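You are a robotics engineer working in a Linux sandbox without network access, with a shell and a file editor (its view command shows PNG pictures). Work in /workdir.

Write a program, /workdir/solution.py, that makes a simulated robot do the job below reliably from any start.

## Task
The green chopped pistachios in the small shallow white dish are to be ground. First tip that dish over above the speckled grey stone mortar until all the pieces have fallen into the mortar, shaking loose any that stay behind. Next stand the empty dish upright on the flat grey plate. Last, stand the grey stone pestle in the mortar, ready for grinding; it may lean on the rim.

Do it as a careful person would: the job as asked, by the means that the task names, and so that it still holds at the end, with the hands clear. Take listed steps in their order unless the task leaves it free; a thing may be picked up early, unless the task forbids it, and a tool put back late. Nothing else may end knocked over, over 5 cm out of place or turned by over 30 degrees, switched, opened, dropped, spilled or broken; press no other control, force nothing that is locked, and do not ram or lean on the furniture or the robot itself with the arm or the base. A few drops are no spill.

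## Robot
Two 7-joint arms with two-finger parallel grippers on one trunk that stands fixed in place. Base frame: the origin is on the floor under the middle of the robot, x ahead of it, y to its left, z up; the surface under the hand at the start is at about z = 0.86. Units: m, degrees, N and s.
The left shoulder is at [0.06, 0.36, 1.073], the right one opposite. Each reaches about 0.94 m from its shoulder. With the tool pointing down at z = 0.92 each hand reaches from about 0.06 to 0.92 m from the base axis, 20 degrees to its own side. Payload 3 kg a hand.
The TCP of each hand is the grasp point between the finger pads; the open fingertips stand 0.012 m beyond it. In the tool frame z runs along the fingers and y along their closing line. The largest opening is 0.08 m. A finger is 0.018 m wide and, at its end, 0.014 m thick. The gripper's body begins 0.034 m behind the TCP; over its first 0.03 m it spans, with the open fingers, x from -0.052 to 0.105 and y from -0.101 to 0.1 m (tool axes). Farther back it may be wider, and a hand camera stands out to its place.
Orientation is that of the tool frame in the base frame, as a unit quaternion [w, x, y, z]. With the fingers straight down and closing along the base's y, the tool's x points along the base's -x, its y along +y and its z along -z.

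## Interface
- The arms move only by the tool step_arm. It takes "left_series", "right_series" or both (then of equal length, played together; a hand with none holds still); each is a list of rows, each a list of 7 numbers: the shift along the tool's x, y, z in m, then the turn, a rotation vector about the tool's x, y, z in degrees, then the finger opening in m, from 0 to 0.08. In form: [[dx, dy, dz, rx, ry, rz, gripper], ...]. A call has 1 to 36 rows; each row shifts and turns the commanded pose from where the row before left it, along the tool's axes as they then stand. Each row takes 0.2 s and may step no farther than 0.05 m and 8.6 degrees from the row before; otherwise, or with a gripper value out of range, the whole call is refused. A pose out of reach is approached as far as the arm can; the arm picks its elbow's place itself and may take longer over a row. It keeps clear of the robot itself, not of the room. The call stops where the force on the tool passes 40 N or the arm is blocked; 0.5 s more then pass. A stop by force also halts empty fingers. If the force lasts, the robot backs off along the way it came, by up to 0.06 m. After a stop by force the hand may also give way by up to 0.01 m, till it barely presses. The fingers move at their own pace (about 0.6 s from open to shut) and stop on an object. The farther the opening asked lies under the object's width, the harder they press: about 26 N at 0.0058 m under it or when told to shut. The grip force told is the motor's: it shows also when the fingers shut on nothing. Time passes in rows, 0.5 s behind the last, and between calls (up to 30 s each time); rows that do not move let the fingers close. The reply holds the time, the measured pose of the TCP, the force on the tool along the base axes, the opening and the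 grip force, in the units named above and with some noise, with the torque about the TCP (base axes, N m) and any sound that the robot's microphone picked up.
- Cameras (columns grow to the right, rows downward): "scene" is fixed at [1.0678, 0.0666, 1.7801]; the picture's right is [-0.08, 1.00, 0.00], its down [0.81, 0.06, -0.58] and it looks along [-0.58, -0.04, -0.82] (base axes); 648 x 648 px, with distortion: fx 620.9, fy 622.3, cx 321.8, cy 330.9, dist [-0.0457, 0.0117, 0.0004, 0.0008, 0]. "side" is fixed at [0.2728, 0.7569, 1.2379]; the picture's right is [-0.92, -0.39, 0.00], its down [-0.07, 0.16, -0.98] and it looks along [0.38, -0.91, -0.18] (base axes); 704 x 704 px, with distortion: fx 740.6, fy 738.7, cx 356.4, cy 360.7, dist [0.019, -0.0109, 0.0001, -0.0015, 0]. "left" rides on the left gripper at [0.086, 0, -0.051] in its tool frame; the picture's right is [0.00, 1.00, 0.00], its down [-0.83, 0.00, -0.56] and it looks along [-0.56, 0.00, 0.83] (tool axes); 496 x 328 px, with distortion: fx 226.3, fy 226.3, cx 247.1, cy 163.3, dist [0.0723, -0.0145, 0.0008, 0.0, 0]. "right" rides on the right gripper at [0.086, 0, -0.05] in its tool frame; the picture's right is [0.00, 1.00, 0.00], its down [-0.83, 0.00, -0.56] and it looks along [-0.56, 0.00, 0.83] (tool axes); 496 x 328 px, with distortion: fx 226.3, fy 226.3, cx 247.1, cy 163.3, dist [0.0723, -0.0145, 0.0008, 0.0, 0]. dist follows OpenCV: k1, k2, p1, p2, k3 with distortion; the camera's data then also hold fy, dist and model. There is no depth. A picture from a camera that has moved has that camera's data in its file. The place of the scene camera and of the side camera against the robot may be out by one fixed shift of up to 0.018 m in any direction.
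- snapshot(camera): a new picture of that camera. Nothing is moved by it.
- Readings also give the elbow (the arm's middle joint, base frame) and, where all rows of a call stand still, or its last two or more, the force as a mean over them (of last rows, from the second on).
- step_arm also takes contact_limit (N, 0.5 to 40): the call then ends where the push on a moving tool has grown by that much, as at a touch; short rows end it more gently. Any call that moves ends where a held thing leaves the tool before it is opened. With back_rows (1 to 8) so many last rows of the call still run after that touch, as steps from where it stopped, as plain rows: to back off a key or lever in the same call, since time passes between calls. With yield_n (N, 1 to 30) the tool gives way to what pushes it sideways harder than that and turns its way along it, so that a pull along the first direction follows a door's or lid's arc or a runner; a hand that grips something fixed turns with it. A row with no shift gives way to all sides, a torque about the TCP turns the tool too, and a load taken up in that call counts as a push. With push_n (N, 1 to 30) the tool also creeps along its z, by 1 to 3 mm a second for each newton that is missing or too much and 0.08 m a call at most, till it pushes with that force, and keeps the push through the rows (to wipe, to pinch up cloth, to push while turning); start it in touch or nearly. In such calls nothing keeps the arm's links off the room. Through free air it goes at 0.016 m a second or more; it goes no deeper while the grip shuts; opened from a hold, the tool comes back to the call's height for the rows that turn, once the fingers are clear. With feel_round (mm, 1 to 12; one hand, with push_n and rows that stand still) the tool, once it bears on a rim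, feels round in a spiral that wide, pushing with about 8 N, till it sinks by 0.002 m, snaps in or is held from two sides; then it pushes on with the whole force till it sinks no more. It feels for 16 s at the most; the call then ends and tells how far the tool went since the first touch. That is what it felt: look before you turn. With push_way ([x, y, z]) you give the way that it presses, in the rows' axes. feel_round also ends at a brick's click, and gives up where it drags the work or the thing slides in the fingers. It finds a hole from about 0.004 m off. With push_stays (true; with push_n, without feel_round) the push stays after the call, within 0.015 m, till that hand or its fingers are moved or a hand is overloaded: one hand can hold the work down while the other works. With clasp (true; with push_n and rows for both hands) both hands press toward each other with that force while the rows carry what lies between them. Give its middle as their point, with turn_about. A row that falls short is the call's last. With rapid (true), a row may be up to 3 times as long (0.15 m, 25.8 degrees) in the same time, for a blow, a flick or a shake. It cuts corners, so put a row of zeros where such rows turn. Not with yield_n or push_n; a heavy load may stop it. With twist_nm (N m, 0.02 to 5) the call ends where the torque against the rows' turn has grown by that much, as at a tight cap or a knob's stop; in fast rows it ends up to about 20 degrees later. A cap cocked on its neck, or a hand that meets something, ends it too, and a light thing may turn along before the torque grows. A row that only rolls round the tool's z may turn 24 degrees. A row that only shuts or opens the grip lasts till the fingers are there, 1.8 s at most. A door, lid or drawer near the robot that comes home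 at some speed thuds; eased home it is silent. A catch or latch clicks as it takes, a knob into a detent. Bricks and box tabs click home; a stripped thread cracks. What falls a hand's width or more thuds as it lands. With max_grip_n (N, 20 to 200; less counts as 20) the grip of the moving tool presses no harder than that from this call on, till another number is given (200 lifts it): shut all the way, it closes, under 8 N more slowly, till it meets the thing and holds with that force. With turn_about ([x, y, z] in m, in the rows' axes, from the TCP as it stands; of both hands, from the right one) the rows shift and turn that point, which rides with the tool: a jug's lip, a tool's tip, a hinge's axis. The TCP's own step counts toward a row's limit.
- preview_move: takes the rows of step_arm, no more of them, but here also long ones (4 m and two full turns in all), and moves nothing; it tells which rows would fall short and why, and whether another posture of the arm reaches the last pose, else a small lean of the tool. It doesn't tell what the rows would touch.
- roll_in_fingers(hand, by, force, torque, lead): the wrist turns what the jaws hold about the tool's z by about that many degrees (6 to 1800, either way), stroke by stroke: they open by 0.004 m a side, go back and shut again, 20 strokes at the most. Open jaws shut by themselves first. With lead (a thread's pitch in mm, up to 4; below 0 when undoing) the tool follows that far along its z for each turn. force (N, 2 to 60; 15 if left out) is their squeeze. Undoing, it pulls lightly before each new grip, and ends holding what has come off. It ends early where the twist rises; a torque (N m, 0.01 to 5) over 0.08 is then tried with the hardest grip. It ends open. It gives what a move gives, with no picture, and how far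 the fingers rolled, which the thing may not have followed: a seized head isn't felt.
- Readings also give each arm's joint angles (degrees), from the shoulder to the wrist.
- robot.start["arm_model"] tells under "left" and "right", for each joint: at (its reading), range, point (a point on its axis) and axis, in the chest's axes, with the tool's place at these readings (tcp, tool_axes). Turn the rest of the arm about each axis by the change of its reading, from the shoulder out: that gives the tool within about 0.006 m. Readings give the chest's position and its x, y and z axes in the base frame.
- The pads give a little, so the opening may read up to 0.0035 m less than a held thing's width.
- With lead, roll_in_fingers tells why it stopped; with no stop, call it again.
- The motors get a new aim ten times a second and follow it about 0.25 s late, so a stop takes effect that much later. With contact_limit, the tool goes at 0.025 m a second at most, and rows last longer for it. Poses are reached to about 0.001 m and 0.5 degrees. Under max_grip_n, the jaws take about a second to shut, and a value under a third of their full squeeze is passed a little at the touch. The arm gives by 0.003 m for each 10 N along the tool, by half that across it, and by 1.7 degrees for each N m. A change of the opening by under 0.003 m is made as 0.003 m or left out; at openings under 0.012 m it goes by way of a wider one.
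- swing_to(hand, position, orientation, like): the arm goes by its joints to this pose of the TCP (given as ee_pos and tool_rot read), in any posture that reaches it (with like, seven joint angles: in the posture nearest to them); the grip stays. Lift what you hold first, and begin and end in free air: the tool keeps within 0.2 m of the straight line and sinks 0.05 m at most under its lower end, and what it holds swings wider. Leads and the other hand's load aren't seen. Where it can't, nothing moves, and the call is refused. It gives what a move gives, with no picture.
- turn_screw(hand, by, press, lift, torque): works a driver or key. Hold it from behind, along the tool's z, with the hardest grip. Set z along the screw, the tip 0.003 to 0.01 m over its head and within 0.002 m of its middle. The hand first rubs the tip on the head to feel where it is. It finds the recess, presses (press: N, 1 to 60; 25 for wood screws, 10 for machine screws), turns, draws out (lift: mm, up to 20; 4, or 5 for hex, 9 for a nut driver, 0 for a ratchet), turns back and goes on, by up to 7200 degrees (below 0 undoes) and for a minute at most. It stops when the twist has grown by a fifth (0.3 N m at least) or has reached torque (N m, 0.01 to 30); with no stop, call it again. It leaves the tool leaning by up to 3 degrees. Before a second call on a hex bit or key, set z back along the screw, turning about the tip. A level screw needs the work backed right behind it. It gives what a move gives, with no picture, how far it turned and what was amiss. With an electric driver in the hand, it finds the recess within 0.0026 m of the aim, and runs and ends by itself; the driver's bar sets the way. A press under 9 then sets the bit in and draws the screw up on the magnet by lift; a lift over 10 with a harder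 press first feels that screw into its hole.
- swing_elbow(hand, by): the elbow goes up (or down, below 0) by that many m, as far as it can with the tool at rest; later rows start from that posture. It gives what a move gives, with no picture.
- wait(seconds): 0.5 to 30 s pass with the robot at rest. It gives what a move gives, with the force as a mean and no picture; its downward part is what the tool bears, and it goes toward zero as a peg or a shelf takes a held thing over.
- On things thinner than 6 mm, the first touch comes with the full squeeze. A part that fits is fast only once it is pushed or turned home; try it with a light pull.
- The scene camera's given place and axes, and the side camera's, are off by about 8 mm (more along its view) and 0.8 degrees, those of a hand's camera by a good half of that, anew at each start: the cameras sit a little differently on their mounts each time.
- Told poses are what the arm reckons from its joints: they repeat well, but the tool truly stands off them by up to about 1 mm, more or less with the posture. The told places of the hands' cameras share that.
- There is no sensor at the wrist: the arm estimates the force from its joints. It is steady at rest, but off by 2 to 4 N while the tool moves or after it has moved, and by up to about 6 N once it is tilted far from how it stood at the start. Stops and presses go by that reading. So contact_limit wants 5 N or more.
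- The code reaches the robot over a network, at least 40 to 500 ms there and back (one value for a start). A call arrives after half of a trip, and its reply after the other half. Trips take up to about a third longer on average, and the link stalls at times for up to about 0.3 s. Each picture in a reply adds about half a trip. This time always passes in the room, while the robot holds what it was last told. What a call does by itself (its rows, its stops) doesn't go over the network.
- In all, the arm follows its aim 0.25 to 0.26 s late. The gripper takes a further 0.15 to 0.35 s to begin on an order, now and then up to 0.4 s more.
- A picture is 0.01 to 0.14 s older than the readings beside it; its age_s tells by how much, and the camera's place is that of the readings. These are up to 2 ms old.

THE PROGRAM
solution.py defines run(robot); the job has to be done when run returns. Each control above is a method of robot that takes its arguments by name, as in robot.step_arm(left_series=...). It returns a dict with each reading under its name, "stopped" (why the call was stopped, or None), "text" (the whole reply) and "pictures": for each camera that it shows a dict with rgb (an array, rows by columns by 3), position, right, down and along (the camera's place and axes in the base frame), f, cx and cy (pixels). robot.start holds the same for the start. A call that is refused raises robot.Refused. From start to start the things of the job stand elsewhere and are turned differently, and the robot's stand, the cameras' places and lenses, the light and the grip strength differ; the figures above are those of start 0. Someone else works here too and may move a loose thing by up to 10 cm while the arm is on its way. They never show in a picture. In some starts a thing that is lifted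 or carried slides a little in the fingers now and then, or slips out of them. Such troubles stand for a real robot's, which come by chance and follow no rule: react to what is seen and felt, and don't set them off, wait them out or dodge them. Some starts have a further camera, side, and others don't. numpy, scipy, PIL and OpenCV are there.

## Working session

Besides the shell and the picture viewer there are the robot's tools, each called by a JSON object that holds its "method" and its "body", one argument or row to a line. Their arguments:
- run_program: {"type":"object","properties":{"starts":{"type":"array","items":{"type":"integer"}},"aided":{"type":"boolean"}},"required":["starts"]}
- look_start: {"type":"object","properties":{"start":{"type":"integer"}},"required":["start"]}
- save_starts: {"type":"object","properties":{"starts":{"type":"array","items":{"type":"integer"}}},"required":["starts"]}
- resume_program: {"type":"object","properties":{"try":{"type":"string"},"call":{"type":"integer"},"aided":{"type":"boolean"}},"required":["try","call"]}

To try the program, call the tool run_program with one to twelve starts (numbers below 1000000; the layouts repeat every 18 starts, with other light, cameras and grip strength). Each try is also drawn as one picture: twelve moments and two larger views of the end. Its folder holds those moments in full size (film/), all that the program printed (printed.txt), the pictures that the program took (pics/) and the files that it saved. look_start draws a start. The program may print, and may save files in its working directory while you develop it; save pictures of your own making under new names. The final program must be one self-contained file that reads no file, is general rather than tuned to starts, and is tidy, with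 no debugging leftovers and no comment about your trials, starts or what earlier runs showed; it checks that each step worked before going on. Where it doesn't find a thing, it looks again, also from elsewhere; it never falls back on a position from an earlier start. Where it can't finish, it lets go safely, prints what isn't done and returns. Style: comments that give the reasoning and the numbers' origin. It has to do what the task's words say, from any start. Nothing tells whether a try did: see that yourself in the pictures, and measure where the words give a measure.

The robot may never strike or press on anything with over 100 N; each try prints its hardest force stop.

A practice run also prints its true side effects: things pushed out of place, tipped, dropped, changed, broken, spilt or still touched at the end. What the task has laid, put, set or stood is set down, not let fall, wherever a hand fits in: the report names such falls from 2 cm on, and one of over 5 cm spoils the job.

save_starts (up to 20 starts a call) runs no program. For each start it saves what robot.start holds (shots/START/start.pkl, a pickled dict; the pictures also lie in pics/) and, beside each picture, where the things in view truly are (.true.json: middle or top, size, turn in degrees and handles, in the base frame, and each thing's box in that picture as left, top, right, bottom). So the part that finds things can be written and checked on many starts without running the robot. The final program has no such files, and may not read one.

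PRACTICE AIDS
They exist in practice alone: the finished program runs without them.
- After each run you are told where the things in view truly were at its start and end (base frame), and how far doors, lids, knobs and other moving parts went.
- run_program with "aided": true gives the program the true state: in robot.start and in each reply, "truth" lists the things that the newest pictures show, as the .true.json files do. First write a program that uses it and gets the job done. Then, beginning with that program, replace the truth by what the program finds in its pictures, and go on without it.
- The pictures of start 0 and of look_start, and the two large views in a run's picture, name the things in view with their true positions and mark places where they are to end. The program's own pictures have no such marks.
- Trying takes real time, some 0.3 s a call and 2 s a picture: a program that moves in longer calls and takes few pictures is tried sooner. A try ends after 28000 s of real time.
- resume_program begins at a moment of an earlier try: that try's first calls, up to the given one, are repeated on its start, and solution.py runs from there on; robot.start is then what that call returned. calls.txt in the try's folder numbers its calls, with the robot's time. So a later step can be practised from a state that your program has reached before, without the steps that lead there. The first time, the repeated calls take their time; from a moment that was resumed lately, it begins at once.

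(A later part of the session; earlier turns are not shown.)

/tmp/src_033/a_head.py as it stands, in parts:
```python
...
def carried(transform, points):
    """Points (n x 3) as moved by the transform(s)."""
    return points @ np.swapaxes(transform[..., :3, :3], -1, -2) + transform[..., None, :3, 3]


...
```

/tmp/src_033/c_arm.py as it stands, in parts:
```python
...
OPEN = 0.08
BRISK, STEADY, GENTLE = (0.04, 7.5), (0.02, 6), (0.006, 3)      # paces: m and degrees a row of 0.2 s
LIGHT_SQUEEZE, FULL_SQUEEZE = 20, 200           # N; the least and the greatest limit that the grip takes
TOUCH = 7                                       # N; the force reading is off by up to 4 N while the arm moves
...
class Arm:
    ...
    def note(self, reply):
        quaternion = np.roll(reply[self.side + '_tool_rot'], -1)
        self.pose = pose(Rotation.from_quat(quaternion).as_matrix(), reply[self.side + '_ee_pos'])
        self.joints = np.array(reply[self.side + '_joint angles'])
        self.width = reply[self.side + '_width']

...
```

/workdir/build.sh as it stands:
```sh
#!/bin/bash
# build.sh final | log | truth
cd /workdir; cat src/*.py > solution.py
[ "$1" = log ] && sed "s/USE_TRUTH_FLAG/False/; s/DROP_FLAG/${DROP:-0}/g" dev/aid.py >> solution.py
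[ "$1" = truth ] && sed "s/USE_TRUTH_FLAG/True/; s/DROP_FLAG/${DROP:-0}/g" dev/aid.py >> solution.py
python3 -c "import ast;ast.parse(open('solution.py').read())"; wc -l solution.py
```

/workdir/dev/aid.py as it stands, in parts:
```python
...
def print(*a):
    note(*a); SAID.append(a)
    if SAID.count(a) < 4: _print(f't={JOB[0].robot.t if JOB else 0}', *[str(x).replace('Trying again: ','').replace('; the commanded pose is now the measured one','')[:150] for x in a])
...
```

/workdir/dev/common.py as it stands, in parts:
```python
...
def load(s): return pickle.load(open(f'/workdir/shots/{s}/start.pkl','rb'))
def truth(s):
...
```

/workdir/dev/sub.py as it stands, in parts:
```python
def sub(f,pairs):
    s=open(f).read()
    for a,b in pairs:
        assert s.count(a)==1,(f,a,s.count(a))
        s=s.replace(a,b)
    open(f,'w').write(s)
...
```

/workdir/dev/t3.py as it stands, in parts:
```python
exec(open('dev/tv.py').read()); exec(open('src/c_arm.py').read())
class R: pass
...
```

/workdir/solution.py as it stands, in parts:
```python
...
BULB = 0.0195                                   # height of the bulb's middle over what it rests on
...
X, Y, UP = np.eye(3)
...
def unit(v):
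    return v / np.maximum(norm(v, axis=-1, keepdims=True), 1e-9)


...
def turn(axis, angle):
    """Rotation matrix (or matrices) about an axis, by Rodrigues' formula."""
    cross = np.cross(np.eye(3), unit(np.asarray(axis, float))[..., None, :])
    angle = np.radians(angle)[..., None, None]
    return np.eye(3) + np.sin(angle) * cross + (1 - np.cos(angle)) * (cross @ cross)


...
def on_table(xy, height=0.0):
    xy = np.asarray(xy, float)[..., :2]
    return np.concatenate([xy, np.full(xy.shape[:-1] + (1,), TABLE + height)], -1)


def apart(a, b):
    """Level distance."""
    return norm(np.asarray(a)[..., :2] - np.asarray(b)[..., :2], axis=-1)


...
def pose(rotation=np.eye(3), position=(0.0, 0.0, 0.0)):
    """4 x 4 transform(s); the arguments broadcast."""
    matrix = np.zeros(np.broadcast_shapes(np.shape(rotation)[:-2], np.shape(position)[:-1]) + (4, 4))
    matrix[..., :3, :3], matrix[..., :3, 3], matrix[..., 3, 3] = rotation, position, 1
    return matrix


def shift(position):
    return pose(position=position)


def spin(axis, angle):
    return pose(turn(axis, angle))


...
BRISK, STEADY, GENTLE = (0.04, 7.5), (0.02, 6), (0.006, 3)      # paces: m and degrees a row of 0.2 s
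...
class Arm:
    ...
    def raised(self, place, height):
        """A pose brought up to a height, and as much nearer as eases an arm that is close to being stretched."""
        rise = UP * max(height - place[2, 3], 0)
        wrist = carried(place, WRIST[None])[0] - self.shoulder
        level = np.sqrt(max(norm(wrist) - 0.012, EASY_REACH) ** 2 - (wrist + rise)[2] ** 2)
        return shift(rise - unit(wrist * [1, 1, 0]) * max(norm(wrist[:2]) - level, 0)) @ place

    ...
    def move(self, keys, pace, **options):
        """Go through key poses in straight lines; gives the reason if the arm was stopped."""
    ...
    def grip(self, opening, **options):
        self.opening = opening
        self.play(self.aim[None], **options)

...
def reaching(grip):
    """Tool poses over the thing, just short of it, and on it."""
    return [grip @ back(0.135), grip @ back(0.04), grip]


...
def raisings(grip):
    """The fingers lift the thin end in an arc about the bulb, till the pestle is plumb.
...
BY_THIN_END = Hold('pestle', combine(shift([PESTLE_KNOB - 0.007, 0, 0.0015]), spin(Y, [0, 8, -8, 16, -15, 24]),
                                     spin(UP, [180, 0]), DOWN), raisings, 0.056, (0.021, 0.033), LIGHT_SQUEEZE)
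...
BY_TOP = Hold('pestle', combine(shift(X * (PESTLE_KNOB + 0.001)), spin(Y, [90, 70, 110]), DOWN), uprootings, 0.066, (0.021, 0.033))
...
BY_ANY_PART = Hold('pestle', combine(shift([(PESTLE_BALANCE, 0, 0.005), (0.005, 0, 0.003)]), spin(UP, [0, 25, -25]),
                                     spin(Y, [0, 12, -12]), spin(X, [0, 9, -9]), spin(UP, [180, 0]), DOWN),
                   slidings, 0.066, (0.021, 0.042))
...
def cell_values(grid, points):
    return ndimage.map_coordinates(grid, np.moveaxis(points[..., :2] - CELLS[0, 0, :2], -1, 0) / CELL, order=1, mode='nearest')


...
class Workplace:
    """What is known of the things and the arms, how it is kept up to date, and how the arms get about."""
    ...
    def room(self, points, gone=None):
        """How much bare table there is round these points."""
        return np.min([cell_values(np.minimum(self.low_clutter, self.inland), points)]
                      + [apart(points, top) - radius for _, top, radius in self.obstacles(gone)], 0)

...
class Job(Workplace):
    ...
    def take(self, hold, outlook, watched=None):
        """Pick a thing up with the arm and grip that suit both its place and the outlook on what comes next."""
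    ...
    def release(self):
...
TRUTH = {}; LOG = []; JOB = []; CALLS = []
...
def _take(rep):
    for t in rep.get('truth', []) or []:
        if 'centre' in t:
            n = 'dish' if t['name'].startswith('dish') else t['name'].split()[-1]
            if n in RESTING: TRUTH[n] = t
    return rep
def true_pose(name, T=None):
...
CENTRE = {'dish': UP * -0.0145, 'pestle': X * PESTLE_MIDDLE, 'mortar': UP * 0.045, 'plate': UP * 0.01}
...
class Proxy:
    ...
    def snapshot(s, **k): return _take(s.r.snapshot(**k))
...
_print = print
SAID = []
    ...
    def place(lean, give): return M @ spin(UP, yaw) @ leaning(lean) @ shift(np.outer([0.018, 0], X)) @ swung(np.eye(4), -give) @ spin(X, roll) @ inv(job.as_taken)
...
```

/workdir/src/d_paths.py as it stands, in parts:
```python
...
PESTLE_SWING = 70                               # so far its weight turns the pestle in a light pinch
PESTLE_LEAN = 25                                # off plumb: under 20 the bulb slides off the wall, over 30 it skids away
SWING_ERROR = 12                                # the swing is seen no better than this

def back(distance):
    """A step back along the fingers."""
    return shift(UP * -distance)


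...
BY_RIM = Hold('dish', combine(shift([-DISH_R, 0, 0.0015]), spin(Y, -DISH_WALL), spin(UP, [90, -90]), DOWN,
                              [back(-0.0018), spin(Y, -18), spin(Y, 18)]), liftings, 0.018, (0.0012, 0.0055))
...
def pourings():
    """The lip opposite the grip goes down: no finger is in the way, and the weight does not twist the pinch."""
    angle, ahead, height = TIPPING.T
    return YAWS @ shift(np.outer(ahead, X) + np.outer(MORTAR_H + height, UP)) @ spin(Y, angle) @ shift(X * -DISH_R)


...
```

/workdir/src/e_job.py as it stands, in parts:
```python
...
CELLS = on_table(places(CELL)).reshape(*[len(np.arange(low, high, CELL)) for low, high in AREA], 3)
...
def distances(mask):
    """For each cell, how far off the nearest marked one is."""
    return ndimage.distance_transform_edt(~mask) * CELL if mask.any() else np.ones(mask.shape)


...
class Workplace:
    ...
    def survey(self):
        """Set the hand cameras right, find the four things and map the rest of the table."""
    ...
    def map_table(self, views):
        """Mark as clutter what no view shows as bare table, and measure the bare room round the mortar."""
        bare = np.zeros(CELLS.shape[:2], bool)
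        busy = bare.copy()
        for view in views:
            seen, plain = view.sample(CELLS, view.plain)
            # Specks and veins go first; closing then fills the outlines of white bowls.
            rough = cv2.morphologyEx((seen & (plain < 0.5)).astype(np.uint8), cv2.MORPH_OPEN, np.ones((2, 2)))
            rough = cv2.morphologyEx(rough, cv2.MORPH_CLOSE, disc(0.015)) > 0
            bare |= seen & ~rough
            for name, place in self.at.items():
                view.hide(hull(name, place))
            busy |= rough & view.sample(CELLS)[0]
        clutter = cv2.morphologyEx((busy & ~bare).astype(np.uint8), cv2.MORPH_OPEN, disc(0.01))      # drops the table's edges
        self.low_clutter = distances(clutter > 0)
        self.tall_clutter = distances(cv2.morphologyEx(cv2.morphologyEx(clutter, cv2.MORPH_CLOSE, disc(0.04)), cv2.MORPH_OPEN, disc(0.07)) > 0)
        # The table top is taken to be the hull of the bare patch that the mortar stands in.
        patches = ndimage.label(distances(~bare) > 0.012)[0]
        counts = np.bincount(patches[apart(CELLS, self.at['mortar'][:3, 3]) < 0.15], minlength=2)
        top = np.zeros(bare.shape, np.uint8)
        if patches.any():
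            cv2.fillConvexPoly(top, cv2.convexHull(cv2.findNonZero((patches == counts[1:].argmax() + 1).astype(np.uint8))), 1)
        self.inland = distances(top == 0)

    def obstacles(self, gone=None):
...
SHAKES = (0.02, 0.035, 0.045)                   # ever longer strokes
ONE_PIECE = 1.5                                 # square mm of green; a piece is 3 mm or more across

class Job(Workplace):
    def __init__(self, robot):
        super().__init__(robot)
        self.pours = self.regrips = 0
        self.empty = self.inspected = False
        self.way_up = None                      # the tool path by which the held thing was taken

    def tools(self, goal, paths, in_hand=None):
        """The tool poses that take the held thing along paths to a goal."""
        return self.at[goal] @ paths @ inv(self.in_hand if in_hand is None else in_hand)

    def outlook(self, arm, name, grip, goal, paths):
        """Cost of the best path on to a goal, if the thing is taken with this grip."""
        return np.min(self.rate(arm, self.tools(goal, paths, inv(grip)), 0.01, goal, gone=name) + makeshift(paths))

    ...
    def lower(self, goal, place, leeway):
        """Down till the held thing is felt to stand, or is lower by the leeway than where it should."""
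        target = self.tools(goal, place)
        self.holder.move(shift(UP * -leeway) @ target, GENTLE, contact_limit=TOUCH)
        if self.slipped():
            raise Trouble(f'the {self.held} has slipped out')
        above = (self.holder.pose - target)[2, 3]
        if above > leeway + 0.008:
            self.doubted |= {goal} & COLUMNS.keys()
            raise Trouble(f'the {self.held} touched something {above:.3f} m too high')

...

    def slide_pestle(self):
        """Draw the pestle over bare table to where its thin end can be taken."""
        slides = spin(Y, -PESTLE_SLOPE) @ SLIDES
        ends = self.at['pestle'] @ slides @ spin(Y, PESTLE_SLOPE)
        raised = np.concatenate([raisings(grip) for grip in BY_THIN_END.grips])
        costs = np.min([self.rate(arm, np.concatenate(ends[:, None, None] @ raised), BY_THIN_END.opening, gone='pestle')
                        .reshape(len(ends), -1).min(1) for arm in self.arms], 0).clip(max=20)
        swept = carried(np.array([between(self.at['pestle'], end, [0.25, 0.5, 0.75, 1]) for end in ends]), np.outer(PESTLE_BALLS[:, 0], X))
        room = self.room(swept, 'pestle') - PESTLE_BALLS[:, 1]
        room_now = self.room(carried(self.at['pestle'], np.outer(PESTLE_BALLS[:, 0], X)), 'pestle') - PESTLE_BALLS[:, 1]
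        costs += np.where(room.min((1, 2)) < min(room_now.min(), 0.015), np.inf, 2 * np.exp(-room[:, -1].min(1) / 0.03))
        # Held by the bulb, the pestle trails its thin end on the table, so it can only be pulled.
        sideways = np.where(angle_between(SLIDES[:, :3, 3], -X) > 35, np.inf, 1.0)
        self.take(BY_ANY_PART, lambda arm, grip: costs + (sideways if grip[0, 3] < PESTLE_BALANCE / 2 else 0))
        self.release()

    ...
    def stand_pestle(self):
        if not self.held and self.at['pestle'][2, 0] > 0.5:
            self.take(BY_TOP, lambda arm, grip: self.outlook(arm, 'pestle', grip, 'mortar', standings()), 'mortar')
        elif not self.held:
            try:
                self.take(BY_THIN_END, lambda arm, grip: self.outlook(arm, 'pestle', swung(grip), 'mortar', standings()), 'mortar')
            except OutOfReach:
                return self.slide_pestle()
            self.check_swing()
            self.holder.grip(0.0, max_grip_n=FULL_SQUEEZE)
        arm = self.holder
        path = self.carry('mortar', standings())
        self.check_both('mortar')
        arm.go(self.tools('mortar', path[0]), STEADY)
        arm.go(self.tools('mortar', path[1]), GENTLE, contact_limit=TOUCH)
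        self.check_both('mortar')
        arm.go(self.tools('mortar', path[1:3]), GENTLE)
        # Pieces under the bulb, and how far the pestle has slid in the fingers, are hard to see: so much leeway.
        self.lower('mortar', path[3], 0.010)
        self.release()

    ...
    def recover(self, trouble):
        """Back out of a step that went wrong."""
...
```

{"method": "run_program", "body": {
  "starts": [89,90,86,88],
  "aided": true
}}

```text
start 89: the program ran to its end; ended at 151 s after 94 calls; force stops 0; side effects: none; picture: runs/038_start89/film.png
truly, at the start (base frame, m): dish of chopped pistachios middle [0.781, 0.105, 0.875], turned 132.0 degrees; mortar middle [0.605, 0.083, 0.905], turned -164.0 degrees; side plate middle [0.547, -0.174, 0.87], turned 100.0 degrees; pestle middle [0.784, 0.28, 0.879], turned 158.0 degrees; mortar top [0.605, 0.083, 0.884], turned -164.0 degrees
truly, at the end (base frame, m): dish of chopped pistachios middle [0.545, -0.174, 0.881], turned 100.0 degrees; mortar middle [0.605, 0.083, 0.905], turned -164.0 degrees; side plate middle [0.547, -0.174, 0.87], turned 100.0 degrees; pestle middle [0.62, 0.07, 0.944], turned 152.0 degrees; mortar top [0.605, 0.083, 0.884], turned -164.0 degrees; utensil drawer middle [0.663, -0.04, 0.742], slid to 0.0 (shut 0.0, open 0.34); pinch bowl middle [0.863, -0.111, 0.881], turned -90.0 degrees; ramekin of semolina middle [0.92, 0.11, 0.883], turned -90.0 degrees; fluted ramekin middle [0.937, -0.08, 0.879], turned -90.0 degrees; ramekin of gram flour middle [1.04, 0.12, 0.883], turned -90.0 degrees; mixing bowl middle [0.9, -0.3, 0.919], turned -90.0 degrees; small bowl middle [1.031, -0.105, 0.888], turned -90.0 degrees
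truly, parts that move: kitchen scale tare button slides from 0 (shut) to 2 (open) mm: -0 at the start, -0 to -0 on the way, -0 at the end; utensil drawer slides from 0 (shut) to 340 (open) mm: 0 at the start, 0 to 0 on the way, 0 at the end
missed 1 [34. 94. -2. 37.]
-25 
-23 -3/34/94
19 
21 
23 3/36/96
25

start 90: the program ran to its end; ended at 729 s after 283 calls; force stops 0; side effects: pestle is still touched; picture: runs/038_start90/film.png
truly, at the start (base frame, m): dish of chopped pistachios middle [0.782, 0.055, 0.875], turned 9.0 degrees; mortar middle [0.546, 0.083, 0.905], turned 17.0 degrees; side plate middle [0.545, -0.225, 0.87], turned 159.0 degrees; pestle middle [0.776, 0.217, 0.879], turned 166.0 degrees; mortar top [0.546, 0.083, 0.884], turned 17.0 degrees
truly, at the end (base frame, m): dish of chopped pistachios middle [0.546, -0.226, 0.881], turned -6.0 degrees; mortar middle [0.547, 0.083, 0.905], turned 17.0 degrees; side plate middle [0.545, -0.225, 0.87], turned 159.0 degrees; pestle middle [0.584, 0.105, 0.979], turned -148.0 degrees; mortar top [0.547, 0.083, 0.884], turned 17.0 degrees; pinch bowl middle [0.863, -0.061, 0.881], turned -90.0 degrees; ramekin of semolina middle [0.92, 0.16, 0.883], turned -90.0 degrees; fluted ramekin middle [0.937, -0.03, 0.879], turned -90.0 degrees; mixing bowl middle [0.9, -0.25, 0.919], turned -90.0 degrees
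truly, parts that move: utensil drawer slides from 0 (shut) to 340 (open) mm: 0 at the start, 0 to 0 on the way, 0 at the end; kitchen scale tare button slides from 0 (shut) to 2 (open) mm: -0 at the start, -0 to -0 on the way, -0 at the end
-25 -3/34/94 -3/33/93 -3/34/94 -3/34/94
-23 -3/34/94 -3/34/95 -5/34/94 -5/33/93
19 -3/35/96 -2/36/96 -3/35/96 -2/36/96
21 -2/35/96 -3/36/94 -4/34/94 -1/35/95
23 4/34/96 -3/34/94 -2/35/95 -1/35/95
25 -3/33/93 -3/34/93 -3/35/94 -2/34/94

start 86: the program ran to its end; ended at 285 s after 148 calls; force stops 0; side effects: pestle is still touched; picture: runs/038_start86/film.png
truly, at the start (base frame, m): dish of chopped pistachios middle [0.709, 0.114, 0.875], turned -4.0 degrees; mortar middle [0.558, 0.146, 0.905], turned -168.0 degrees; side plate middle [0.537, -0.203, 0.87], turned 105.0 degrees; pestle middle [0.661, 0.326, 0.879], turned -13.0 degrees; mortar top [0.558, 0.146, 0.884], turned -168.0 degrees
truly, at the end (base frame, m): dish of chopped pistachios middle [0.539, -0.203, 0.881], turned 173.0 degrees; mortar middle [0.558, 0.146, 0.905], turned -168.0 degrees; side plate middle [0.537, -0.203, 0.87], turned 105.0 degrees; pestle middle [0.58, 0.141, 0.94], turned 159.0 degrees; mortar top [0.558, 0.146, 0.884], turned -168.0 degrees; utensil drawer middle [0.613, 0.01, 0.742], slid to 0.0 (shut 0.0, open 0.34); ramekin of semolina middle [0.87, 0.16, 0.883], turned -90.0 degrees; pinch bowl middle [0.813, -0.061, 0.881], turned -90.0 degrees; fluted ramekin middle [0.887, -0.03, 0.879], turned -90.0 degrees; ramekin of gram flour middle [0.99, 0.17, 0.883], turned -90.0 degrees; small bowl middle [0.981, -0.055, 0.888], turned -90.0 degrees
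truly, parts that move: utensil drawer slides from 0 (shut) to 340 (open) mm: 0 at the start, 0 to 0 on the way, 0 at the end; kitchen scale tare button slides from 0 (shut) to 2 (open) mm: -0 at the start, -0 to -0 on the way, -0 at the end
t=86.4 the left arm stopped: stopped in row 6 (left hand): the held thing left the tool.
lost 7
-25 17/41/94
-23 1/37/94
19 2/38/96
21 5/38/95
23 1/39/94 2/37/94
25 2/39/94

start 88: the program ran to its end; ended at 678 s after 277 calls; force stops 0; side effects: pestle is still touched; picture: runs/038_start88/film.png
truly, at the start (base frame, m): dish of chopped pistachios middle [0.769, 0.018, 0.875], turned -91.0 degrees; mortar middle [0.608, 0.159, 0.905], turned -170.0 degrees; side plate middle [0.482, -0.375, 0.87], turned 76.0 degrees; pestle middle [0.722, 0.216, 0.879], turned 95.0 degrees; mortar top [0.608, 0.159, 0.884], turned -170.0 degrees
truly, at the end (base frame, m): dish of chopped pistachios middle [0.481, -0.374, 0.881], turned -166.0 degrees; mortar middle [0.608, 0.159, 0.905], turned -170.0 degrees; side plate middle [0.482, -0.375, 0.87], turned 76.0 degrees; pestle middle [0.642, 0.192, 0.979], turned -136.0 degrees; ramekin of semolina middle [0.87, 0.06, 0.883], turned -90.0 degrees; pinch bowl middle [0.813, -0.161, 0.881], turned -90.0 degrees; ramekin of gram flour middle [0.99, 0.07, 0.883], turned -90.0 degrees; kitchen scale tare button middle [1.034, 0.195, 0.879], slid to -0.0 (shut 0.0, open 0.002); fluted ramekin middle [0.887, -0.13, 0.879], turned -90.0 degrees; mixing bowl middle [0.85, -0.35, 0.919], turned -90.0 degrees
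truly, parts that move: kitchen scale tare button slides from 0 (shut) to 2 (open) mm: -0 at the start, -0 to -0 on the way, -0 at the end
-25 1/38/94 1/37/93 3/40/96 1/38/94
-23 2/39/96 1/38/95 2/40/96 1/37/95
19 -0/38/96 1/38/96 1/37/96 1/37/96
21 2/39/96 0/38/95 1/39/95 1/38/95
23 7/40/94 2/38/95 2/39/95 1/39/95
25 2/40/95 2/40/96 1/38/94 3/40/96
```

```bash
cd /workdir
export OMP_NUM_THREADS=1; cat dev/fake.py | head -60; cat dev/common.py | head -30
```

```text
"""kinematic stand-in for the robot, to exercise the planner offline"""
import sys,os,time; sys.path.insert(0,'dev'); from common import load,truth
src=open('solution.py').read(); G={}; exec(compile(src,'solution.py','exec'),G); globals().update(G); os.makedirs('/tmp/fake',exist_ok=True)
class Fake:
    class Refused(Exception): pass
    def __init__(s,n,moves={}):
        s.start=load(n); s.T=truth(n)
        for k,d in moves.items():
            s.T[k]['centre']=list(np.add(s.T[k]['centre'],d))
            if k=='pestle': s.T[k]['handles']=[list(np.add(s.T[k]['handles'][0],d))]
        s.start['truth']=list(s.T.values()); s.arm={h:Arm(s,h) for h in('left','right')}; s.t=0; s.held=None
    def run(s,k,do):
        h='left' if 'left_series' in k else 'right'; a=s.arm[h]; p=a.pose; q=a.joints[None]; short=False
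        for r in k[h+'_series']:
            if do: assert norm(r[:3])<.0501 and norm(r[3:6])<8.61,r
            p=p@pose(Rotation.from_rotvec(r[3:6],degrees=True).as_matrix(),r[:3]); q,m=a.solve(p[None],q,10); short|=m[0]>.002
        if not do: return {'text':'fall short' if short else 'ok'}
        a.pose=p; a.joints=q[0]; s.t+=.5+.2*len(k[h+'_series']); w=r[6]
        if w==0 and not s.held:
            n=min(('dish','pestle'),key=lambda n:apart(s.T[n]['centre'],p[:3,3])); s.held=(h,n,inv(p)@true_pose(n,s.T))
        elif s.held and s.held[0]==h:
            j=G['JOB'][0]; n=s.held[1]
            if w>0: s.held=None
            else:
                P=p@j.in_hand
                if n=='dish': s.T[n]=dict(s.T[n],centre=list(P[:3,3]-P[:3,2]*.0145))
                else:
                    s.T[n]=dict(s.T[n],centre=list(P[:3,3]+P[:3,0]*PESTLE_MIDDLE),handles=[list(P[:3,3]+P[:3,0]*.09)])
        if w==0: w={'dish':.0045,'pestle':.027}[s.held[1]]
        return {'t':round(s.t,1),'text':'','stopped':None,h+'_ee_pos':np.round(p[:3,3],3).tolist(),h+'_tool_rot':np.roll(Rotation.from_matrix(p[:3,:3]).as_quat(),1),h+'_joint angles':q[0].round().tolist(),h+'_width':w,h+'_grip_force':0,h+'_force':0,'truth':list(s.T.values())}
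    def step_arm(s,**k): return s.run(k,True)
    def swing_to(s,hand,position,orientation,like):
        a=s.arm[hand]; a.pose=a.rest; a.joints=np.array(like); s.t+=4; h=hand
        return {'t':round(s.t,1),'text':'','stopped':None,h+'_ee_pos':list(position),h+'_tool_rot':list(orientation),h+'_joint angles':like,h+'_width':.05,'truth':list(s.T.values())}
    def preview_move(s,**k): return s.run(k,False)
    def snapshot(s,camera): return {'pictures':s.start['pictures']}
if __name__=='__main__':
    import io,contextlib
    for n in map(int,sys.argv[2:]):
        f=Fake(n); t=time.time(); b=io.StringIO(); cwd=os.getcwd(); os.chdir('/tmp/fake')
        try:
            with contextlib.redirect_stdout(b): run(f)
        finally:
            os.chdir(cwd); L=b.getvalue().split('\n')
            print('==',n,f'cpu {time.time()-t:.1f} sim {f.t:.0f} pics {len(G["LOG"])}'); print('\n'.join(l for l in L if l and (sys.argv[1]=='v' or l[0]!=' ' or 'preview' in l)))
import numpy as np, cv2, json, pickle
def project(cam,P):
    P=np.asarray(P,float)-np.asarray(cam['position'])
    z=P@np.asarray(cam['along']); x=P@np.asarray(cam['right'])/z; y=P@np.asarray(cam['down'])/z
    k1,k2,p1,p2,k3=cam.get('dist',np.zeros(5)); r2=x*x+y*y; g=1+k1*r2+k2*r2*r2+k3*r2**3
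    xd=x*g+2*p1*x*y+p2*(r2+2*x*x); yd=y*g+p1*(r2+2*y*y)+2*p2*x*y
    return np.stack([cam['f']*xd+cam['cx'],cam.get('fy',cam['f'])*yd+cam['cy']],-1)
def load(s): return pickle.load(open(f'/workdir/shots/{s}/start.pkl','rb'))
def truth(s):
    th={}
    for c in ['scene','left','right','side']:
        try: T=json.load(open(f'/workdir/shots/{s}/pics/000_{c}.true.json'))['things']
        except FileNotFoundError: continue
        for t in T:
            if 'centre' in t: th[t['name'].split()[-1] if 'dish' not in t['name'] else 'dish']=t
    return th
```

```bash
cd /workdir; export OMP_NUM_THREADS=1; cat > /tmp/edge.py <<'EOF'
import sys,glob,types; sys.path.insert(0,'dev')
from common import load,truth
for f in sorted(glob.glob('src/*.py')): exec(compile(open(f).read(),f,'exec'))
for n in range(18):
    st=load(n); T=truth(n)
    r=types.SimpleNamespace(start=st)
    j=Job(r); j.locate=lambda name: []
    j.survey()
    P=CELLS[j.inland>0]; b=carried(j.at['pestle'],np.outer([0,.13],X))
    dr=[t for c in ['scene'] for t in __import__('json').load(open(f'shots/{n}/pics/000_{c}.true.json'))['things'] if 'drawer' in t['name'] and 'centre' in t]
    print(n,'edge %.2f'%P[:,0].min(),'ymax %.2f'%P[:,1].max(),'bulb',np.round(b[0,:2],2),'knob',np.round(b[1,:2],2),'margin %.2f'%(b[:,0].min()-P[:,0].min()),'mortar',np.round(j.at['mortar'][:2,3],2))
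EOF
python /tmp/edge.py
```

```text
0 edge 0.46 ymax 0.46 bulb [0.72 0.23] knob [0.85 0.19] margin 0.26 mortar [0.54 0.08]
1 edge 0.46 ymax 0.40 bulb [0.7  0.12] knob [0.71 0.25] margin 0.25 mortar [0.54 0.06]
2 edge 0.52 ymax 0.40 bulb [0.63 0.31] knob [0.52 0.37] margin 0.00 mortar [0.6  0.09]
3 edge 0.46 ymax 0.36 bulb [0.58 0.19] knob [0.52 0.08] margin 0.06 mortar [ 0.74 -0.  ]
4 edge 0.47 ymax 0.40 bulb [0.87 0.29] knob [0.77 0.21] margin 0.31 mortar [0.67 0.  ]
5 edge 0.46 ymax 0.36 bulb [0.76 0.01] knob [0.73 0.13] margin 0.27 mortar [0.6  0.01]
6 edge 0.51 ymax 0.41 bulb [0.81 0.22] knob [0.93 0.26] margin 0.31 mortar [0.64 0.02]
7 edge 0.46 ymax 0.40 bulb [0.9  0.34] knob [0.78 0.28] margin 0.32 mortar [0.6  0.08]
8 edge 0.46 ymax 0.36 bulb [0.63 0.17] knob [0.51 0.21] margin 0.05 mortar [ 0.56 -0.02]
9 edge 0.46 ymax 0.41 bulb [0.59 0.39] knob [0.51 0.29] margin 0.05 mortar [0.54 0.04]
10 edge 0.46 ymax 0.41 bulb [0.69 0.1 ] knob [ 0.7  -0.03] margin 0.24 mortar [ 0.54 -0.01]
11 edge 0.46 ymax 0.35 bulb [0.64 0.18] knob [0.76 0.15] margin 0.18 mortar [0.68 0.02]
12 edge 0.51 ymax 0.41 bulb [0.77 0.33] knob [0.64 0.35] margin 0.14 mortar [0.76 0.06]
13 edge 0.51 ymax 0.46 bulb [0.58 0.43] knob [0.64 0.32] margin 0.07 mortar [0.67 0.03]
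14 edge 0.42 ymax 0.46 bulb [0.72 0.32] knob [0.59 0.34] margin 0.18 mortar [0.56 0.14]
15 edge 0.51 ymax 0.45 bulb [0.58 0.43] knob [0.61 0.3 ] margin 0.07 mortar [0.79 0.1 ]
16 edge 0.50 ymax 0.36 bulb [0.71 0.27] knob [0.73 0.14] margin 0.21 mortar [0.61 0.16]
17 edge 0.46 ymax 0.40 bulb [0.73 0.3 ] knob [0.85 0.25] margin 0.27 mortar [0.61 0.08]
```

View /workdir/runs/036_start92/pics/000_left.png

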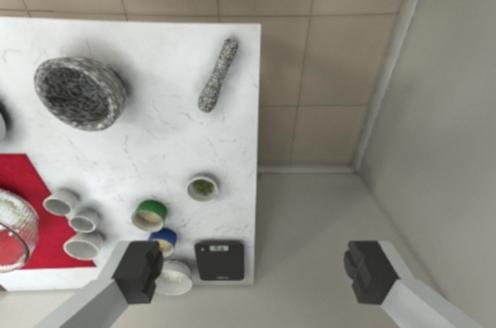

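```bash
cd /workdir; for r in runs/01[6-9]* runs/02[0-3]*; do echo -n "$r: $(ls $r | grep -vE 'film|pics|calls|solution' | tr '\n' ' ')"; echo; done | awk 'NR%3==1' | head -14; head -c 900 runs/021_start3/printed.txt; ls dev
```

```text
runs/016_start2: log.pkl maps.pkl printed.txt trace.txt 
runs/016_start8: log.pkl maps.pkl printed.txt trace.txt 
runs/017_start3: printed.txt 
runs/018_start39: printed.txt 
runs/019_start21: printed.txt 
runs/020_start1: printed.txt 
runs/021_start1: printed.txt 
runs/021_start7: printed.txt 
runs/022_start11: printed.txt 
runs/023_start0: printed.txt 
runs/023_start39: printed.txt 
take the pestle is no lon
0.102 0 4s(109,8,2|74) 20s(111,9,2|80) kept 47s
0.102 0 4s(110,8,3|70) LOST 15.6s z=1.016 
0.102 0 4s(109,7,2|76) LOST 27.4s z=1.022 
0.102 0 LOST 2.6s z=0.968 
aid.py
an33.py
common.py
drops.py
ds.py
e1.py
e10.py
e2.py
e3.py
e4.py
e5.py
e6.py
e7.py
e8.py
e9.py
eh.py
em.sh
ev.py
exp.sh
exp_lean.py
exp_lift.py
exp_slide.py
fake.py
feat.py
fing.py
flip.py
hd.py
hp.py
hv.py
hz.py
inm.py
lib0.py
lm.py
mkshots.py
mont.py
pair.py
pf.py
pg.py
prof.py
rp.py
sc.py
sk.py
sl.py
sub.py
t1.py
t2.py
t3.py
tfind.py
tfind2.py
tpad.py
tr.sh
tv.py
tx.py
```

```bash
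cd /workdir; cat > dev/exp_drop.py <<'EOF'

def run(robot):
    TRUTH.clear(); LOG.clear(); CALLS.clear(); JOB.clear(); SAID.clear()
    robot = Proxy(robot); job = Job(robot); out = []
    job.survey()
    Workplace.check = lambda self, name, *v: self.at.__setitem__(name, true_pose(name))
    Workplace.view = lambda self, arm, picture=None: None
    worth = job.room(CELLS, 'pestle').clip(max=.2) - .2 * apart(CELLS, job.arms[0].shoulder); spot = CELLS.reshape(-1, 3)[(worth - 9 * (CELLS[..., 1] < 0)).argmax()]
    _print('spot', np.round(spot, 2), 'room', job.room(spot[None], 'pestle').round(2), 'inland', cell_values(job.inland, spot[None]).round(2))
    rng = np.random.default_rng(int(1e4 * spot[0]))
    def see():
        robot.snapshot(camera='scene'); job.at['pestle'] = true_pose('pestle'); return np.array(TRUTH['pestle']['centre'])
    try:
        for k in range(N):
            c = see()
            if c[2] < .85: _print('off the table'); break
            try:
                if c[2] > .92:
                    job.at['pestle'] = pose(turn(Y, -90), on_table(c, BULB))
                    job.take(BY_TOP._replace(paths=lambda g: spin(X, np.arange(0.0, 360, 30))[:, None] @ np.array([*reaching(g), spin(Y, 40) @ g])), lambda a, g: 0); job.release(); continue
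                if apart(c, spot) > .04:
                    goal = inv(job.at['pestle']) @ shift(spot - on_table(c)) @ job.at['pestle']; up = shift(inv(job.at['pestle'])[:3, :3] @ UP * .004)
                    job.take(BY_ANY_PART._replace(grips=BY_ANY_PART.grips[:18], paths=lambda g: np.array([[*reaching(g), up @ g, up @ goal @ g, goal @ g]])), lambda a, g: 0); job.release(); c = see()
                stage = STAGES[k % len(STAGES)]; P = job.at['pestle']
                job.take(BY_THIN_END._replace(paths=lambda g: raisings(g)[:, :min(stage, 9)]), lambda a, g: 0); a = job.holder
                if stage > 9: a.move(shift(UP * .10) @ a.aim, BRISK)
                a.grip(.04); _take(robot.wait(seconds=3)); job.holder = job.hold = None
                a.move(a.raised(a.aim, max(1.1, a.aim[2, 3] + .02)), BRISK); e = see()
                d = (inv(P) @ np.r_[e, 1])[:3]; out.append((stage, d, e[2]))
            except Trouble as t:
                _print(t); job.holder = job.hold = None
                for a in job.arms: a.grip(.06); a.move(a.raised(a.aim, 1.1), BRISK)
    finally:
        for s in sorted(set(STAGES)): _print(s, ' '.join('(%.0f,%.0f)%s' % (100 * d[0], 100 * d[1], 'U' if z > .92 else 'F' if z < .85 else '') for st, d, z in out if st == s))
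EOF
./build.sh log; (echo 'N=25; STAGES=[6,7,8,9,10]'; cat dev/exp_drop.py) >> solution.py
```

```text
1616 solution.py
```

{"method": "run_program", "body": {
  "starts": [0,6,14],
  "aided": true
}}

```text
start 0: the program ran to its end; ended at 880 s after 424 calls; force stops 0; side effects: none; picture: runs/039_start0/film.png
truly, at the start (base frame, m): dish of chopped pistachios middle [0.782, 0.055, 0.875], turned 9.0 degrees; mortar middle [0.546, 0.083, 0.905], turned 17.0 degrees; side plate middle [0.545, -0.225, 0.87], turned 159.0 degrees; pestle middle [0.776, 0.217, 0.879], turned 166.0 degrees; mortar top [0.546, 0.083, 0.884], turned 17.0 degrees
truly, at the end (base frame, m): dish of chopped pistachios middle [0.782, 0.055, 0.875], turned 9.0 degrees; mortar middle [0.546, 0.083, 0.905], turned 17.0 degrees; side plate middle [0.545, -0.225, 0.87], turned 159.0 degrees; pestle middle [0.816, 0.224, 0.879], turned 157.0 degrees; mortar top [0.546, 0.083, 0.884], turned 17.0 degrees; ramekin of semolina middle [0.92, 0.16, 0.883], turned -90.0 degrees; ramekin of gram flour middle [1.04, 0.17, 0.883], turned -90.0 degrees; pinch bowl middle [0.863, -0.061, 0.881], turned -90.0 degrees; fluted ramekin middle [0.937, -0.03, 0.879], turned -90.0 degrees; kitchen scale tare button middle [1.084, 0.295, 0.879], slid to -0.0 (shut 0.0, open 0.002); utensil drawer middle [0.663, 0.01, 0.742], slid to 0.0 (shut 0.0, open 0.34)
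truly, parts that move: kitchen scale tare button slides from 0 (shut) to 2 (open) mm: -0 at the start, -0 to -0 on the way, -0 at the end; utensil drawer slides from 0 (shut) to 340 (open) mm: 0 at the start, 0 to 0 on the way, 0 at the end
spot [0.7  0.28 0.86] room [0.18] inland [0.18]
the left arm stopped: stopped in row 26 (left hand): the held thing left the tool; the commanded pose is now the measured one
the left arm stopped: stopped in row 12 (left hand): the held thing left the tool; the commanded pose is now the measured one
the left arm stopped: stopped in row 13 (left hand): the held thing left the tool; the commanded pose is now the measured one
the left arm stopped: stopped in row 6 (left hand): the held thing left the tool; the commanded pose is now the measured one
the left arm stopped: stopped in row 6 (left hand): the held thing left the tool; the commanded pose is now the measured one
the left arm stopped: stopped in row 6 (left hand): the held thing left the tool; the commanded pose is now the measured one
the left arm stopped: stopped in row 11 (left hand): the held thing left the tool; the commanded pose is now the measured one
6 (6,0) (6,0) (6,0) (6,0) (6,0)
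7 (9,0) (9,0) (8,0)
8 (11,0) (11,0) (11,0) (12,-0)
9 (-7,0) (-7,-0) (-7,0)
10 (-8,0) (-8,-0) (-7,-0)

start 6: the program ran to its end; ended at 867 s after 384 calls; force stops 0; side effects: none; picture: runs/039_start6/film.png
truly, at the start (base frame, m): dish of chopped pistachios middle [0.819, 0.074, 0.875], turned -20.0 degrees; mortar middle [0.638, 0.018, 0.905], turned 175.0 degrees; side plate middle [0.605, -0.3, 0.87], turned -173.0 degrees; pestle middle [0.876, 0.247, 0.879], turned -159.0 degrees; mortar top [0.638, 0.018, 0.884], turned 175.0 degrees
truly, at the end (base frame, m): dish of chopped pistachios middle [0.819, 0.074, 0.875], turned -20.0 degrees; mortar middle [0.638, 0.018, 0.905], turned 175.0 degrees; side plate middle [0.605, -0.3, 0.87], turned -173.0 degrees; pestle middle [0.72, 0.117, 0.876], turned 107.0 degrees; mortar top [0.638, 0.018, 0.884], turned 175.0 degrees; ramekin of semolina middle [0.97, 0.11, 0.883], turned -90.0 degrees
truly, parts that move: kitchen scale tare button slides from 0 (shut) to 2 (open) mm: -0 at the start, -0 to -0 on the way, -0 at the end; utensil drawer slides from 0 (shut) to 340 (open) mm: 0 at the start, 0 to 0 on the way, 0 at the end
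spot [0.68 0.25 0.86] room [0.16] inland [0.16]
the left arm stopped: stopped in row 13 (left hand): the held thing left the tool; the commanded pose is now the measured one
the left arm stopped: stopped in row 30 (left hand): the held thing left the tool; the commanded pose is now the measured one
the left arm stopped: stopped in row 6 (left hand): the held thing left the tool; the commanded pose is now the measured one
there is no way for the hand to its next place
there is no way for the hand to its next place
there is no way for the hand to its next place
there is no way for the hand to its next place
there is no way for the hand to its next place
6 (6,-0) (6,0)
7 (8,0) (9,-0) (9,-0) (9,0)
8 (11,-0) (12,-0) (13,-0) (10,0)
9 (-7,0) (12,0)
10 (9,5) (1,-0)U (-8,-0) (-8,0)

start 14: the program ran to its end; ended at 360 s after 227 calls; force stops 0; side effects: none; picture: runs/039_start14/film.png
truly, at the start (base frame, m): dish of chopped pistachios middle [0.709, 0.114, 0.875], turned -4.0 degrees; mortar middle [0.558, 0.146, 0.905], turned -168.0 degrees; side plate middle [0.537, -0.203, 0.87], turned 105.0 degrees; pestle middle [0.661, 0.326, 0.879], turned -13.0 degrees; mortar top [0.558, 0.146, 0.884], turned -168.0 degrees; pinch bowl middle [0.813, -0.061, 0.881], turned -90.0 degrees
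truly, at the end (base frame, m): dish of chopped pistachios middle [0.709, 0.114, 0.875], turned -4.0 degrees; mortar middle [0.558, 0.146, 0.905], turned -168.0 degrees; side plate middle [0.537, -0.203, 0.87], turned 105.0 degrees; pestle middle [0.639, 0.261, 0.878], turned 146.0 degrees; mortar top [0.558, 0.146, 0.884], turned -168.0 degrees; ramekin of semolina middle [0.87, 0.16, 0.883], turned -90.0 degrees; pinch bowl middle [0.813, -0.061, 0.881], turned -90.0 degrees
truly, parts that move: kitchen scale tare button slides from 0 (shut) to 2 (open) mm: -0 at the start, -0 to -0 on the way, -0 at the end; utensil drawer slides from 0 (shut) to 340 (open) mm: 0 at the start, 0 to 0 on the way, 0 at the end
spot [0.54 0.34 0.86] room [0.12] inland [0.12]
there is no way for the hand to its next place
there is no way for the hand to its next place
there is no way for the hand to its next place
there is no way for the hand to its next place
there is no way for the hand to its next place
there is no way for the hand to its next place
there is no way for the hand to its next place
there is no way for the hand to its next place
there is no way for the hand to its next place
there is no way for the hand to its next place
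there is no way for the hand to its next place
there is no way for the hand to its next place
there is no way for the hand to its next place
there is no way for the hand to its next place
there is no way for the hand to its next place
there is no way for the hand to its next place
6 (13,-3) (6,0)
7 (8,0) (8,0)
8 (12,0) (12,1)
9 (-7,-0) (-7,0)
10 (-8,-1)
```

```bash
cd /workdir
python - <<'EOF'
exec(open('dev/sub.py').read())
sub('src/d_paths.py', [
("PESTLE_LEAN = 25                                # off plumb: under 20 the bulb slides off the wall, over 30 it skids away\n",
 "PESTLE_LEAN = 22                                # off plumb: under 19 the bulb slides off the wall, over 26 it may skid\n"),
])
sub('src/c_arm.py', [("BRISK, STEADY, GENTLE = (0.04, 7.5), (0.02, 6), (0.006, 3)      # paces: m and degrees a row of 0.2 s",
 "BRISK, STEADY, GENTLE, FEELING = (0.04, 7.5), (0.02, 6), (0.006, 3), (0.003, 3)     # paces: m and degrees a row of 0.2 s")])
sub('src/e_job.py', [
('''        """Down till the held thing is felt to stand, or is lower by the leeway than where it should."""
        target = self.tools(goal, place)
        self.holder.move(shift(UP * -leeway) @ target, GENTLE, contact_limit=TOUCH)
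''', '''        """Down till the held thing is felt to stand, or has gone by the leeway beyond where it should."""
        target = self.tools(goal, place)
        self.holder.move(shift(unit((target - self.holder.aim)[:3, 3]) * leeway) @ target, FEELING, contact_limit=TOUCH)
'''),
("        self.inland = distances(top == 0)\n", "        self.inland = distances(top == 0) - distances(top > 0)\n"),
("self.pours = self.regrips = 0", "self.pours = self.regrips = self.slides = 0"),
('''    def slide_pestle(self):
        """Draw the pestle over bare table to where its thin end can be taken."""
''', '''    def falling_room(self, places):
        """How far from the table's edge a pestle that is raised from these places would land, should it slip.

        It topples in the plane of its swing, with its middle up to 0.09 m behind or 0.14 m ahead of the bulb's place.
        """
        return cell_values(self.inland, carried(places, np.outer([-0.09, 0.14], X))).min(-1)

    def slide_pestle(self):
        """Draw the pestle over bare table to where its thin end can be taken, well away from the edge."""
'''),
('''        # Held by the bulb, the pestle trails''', '''        costs += 100 * (2 * EDGE_ROOM - self.falling_room(ends)).clip(0)
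        # Held by the bulb, the pestle trails'''),
('''        elif not self.held:
            try:
''', '''        elif not self.held:
            if self.falling_room(self.at['pestle']) < EDGE_ROOM and self.slides < 3:
                self.slides += 1
                with contextlib.suppress(OutOfReach):
                    return self.slide_pestle()
            try:
'''),
("ONE_PIECE = 1.5 ", "EDGE_ROOM = 0.05                                # so far a fallen pestle may bounce and roll aside\nONE_PIECE = 1.5 "),
])
EOF
cat > dev/exp_sag.py <<'EOF'

def run(robot):
    TRUTH.clear(); LOG.clear(); CALLS.clear(); JOB.clear(); SAID.clear()
    robot = Proxy(robot); job = Job(robot); out = []; job.survey(); home = true_pose('dish')
    Workplace.find = lambda self, name, view, near: (true_pose(name), 1.0)
    for _ in range(3):
        try: job.take(BY_RIM, lambda arm, grip: job.outlook(arm, 'dish', grip, 'mortar', pourings())); break
        except Trouble as t: job.recover(t)
    a = job.holder; grip = inv(job.as_taken); a.move(job.way_up[2], GENTLE); a.grip(.018)
    frame = job.way_up[2] @ job.as_taken; events = 0
    try:
        for k in range(N):
            if TRUTH['dish']['tilt'] > 10 or apart(TRUTH['dish']['centre'], home[:3, 3]) > .05: break
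            tool = pose(frame[:3, :3], true_pose('dish')[:3, 3]) @ grip
            if norm((tool - a.aim)[:3, 3]) > .002: a.move([a.aim @ back(.04), tool @ back(.04), tool], STEADY)
            a.grip(0.0, max_grip_n=200); w0 = a.width
            def state(): return np.r_[robot.t, 1e3 * a.width, 1e3 * ((inv(a.pose) @ np.r_[TRUTH['dish']['centre'], 1])[2] - carried(job.as_taken, CENTRE['dish'][None])[0, 2]), TRUTH['dish']['tilt']]
            rec = [state()]
            a.move(shift(UP * .03) @ tool, GENTLE); rec.append(state())
            while a.width > w0 + .0008 and len(rec) < 8:
                rep = _take(robot.wait(seconds=.5)); robot.t = rep['t']; a.note(rep); rec.append(state())
            events += abs(rec[-1][2] - rec[0][2]) > 3
            if len(rec) > 2: _print(k, ' '.join('%.1fs:w%.1f,z%.0f,t%.0f' % tuple(r - [rec[1][0], 0, 0, 0]) for r in rec))
            if a.width > .001: a.move(shift(UP * (.875 - TRUTH['dish']['centre'][2]) + ((home - true_pose('dish'))[:3, 3] * [1, 1, 0]).clip(-.001, .001)) @ a.aim, (.01, 3))
            a.grip(.018); out.append(np.array(rec))
    finally:
        pickle.dump(out, open('sags.pkl', 'wb')); _print(len(out), 'lifts', events, 'events')
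EOF
./build.sh log; (echo 'N=150'; cat dev/exp_sag.py) >> solution.py
```

```text
1629 solution.py
```

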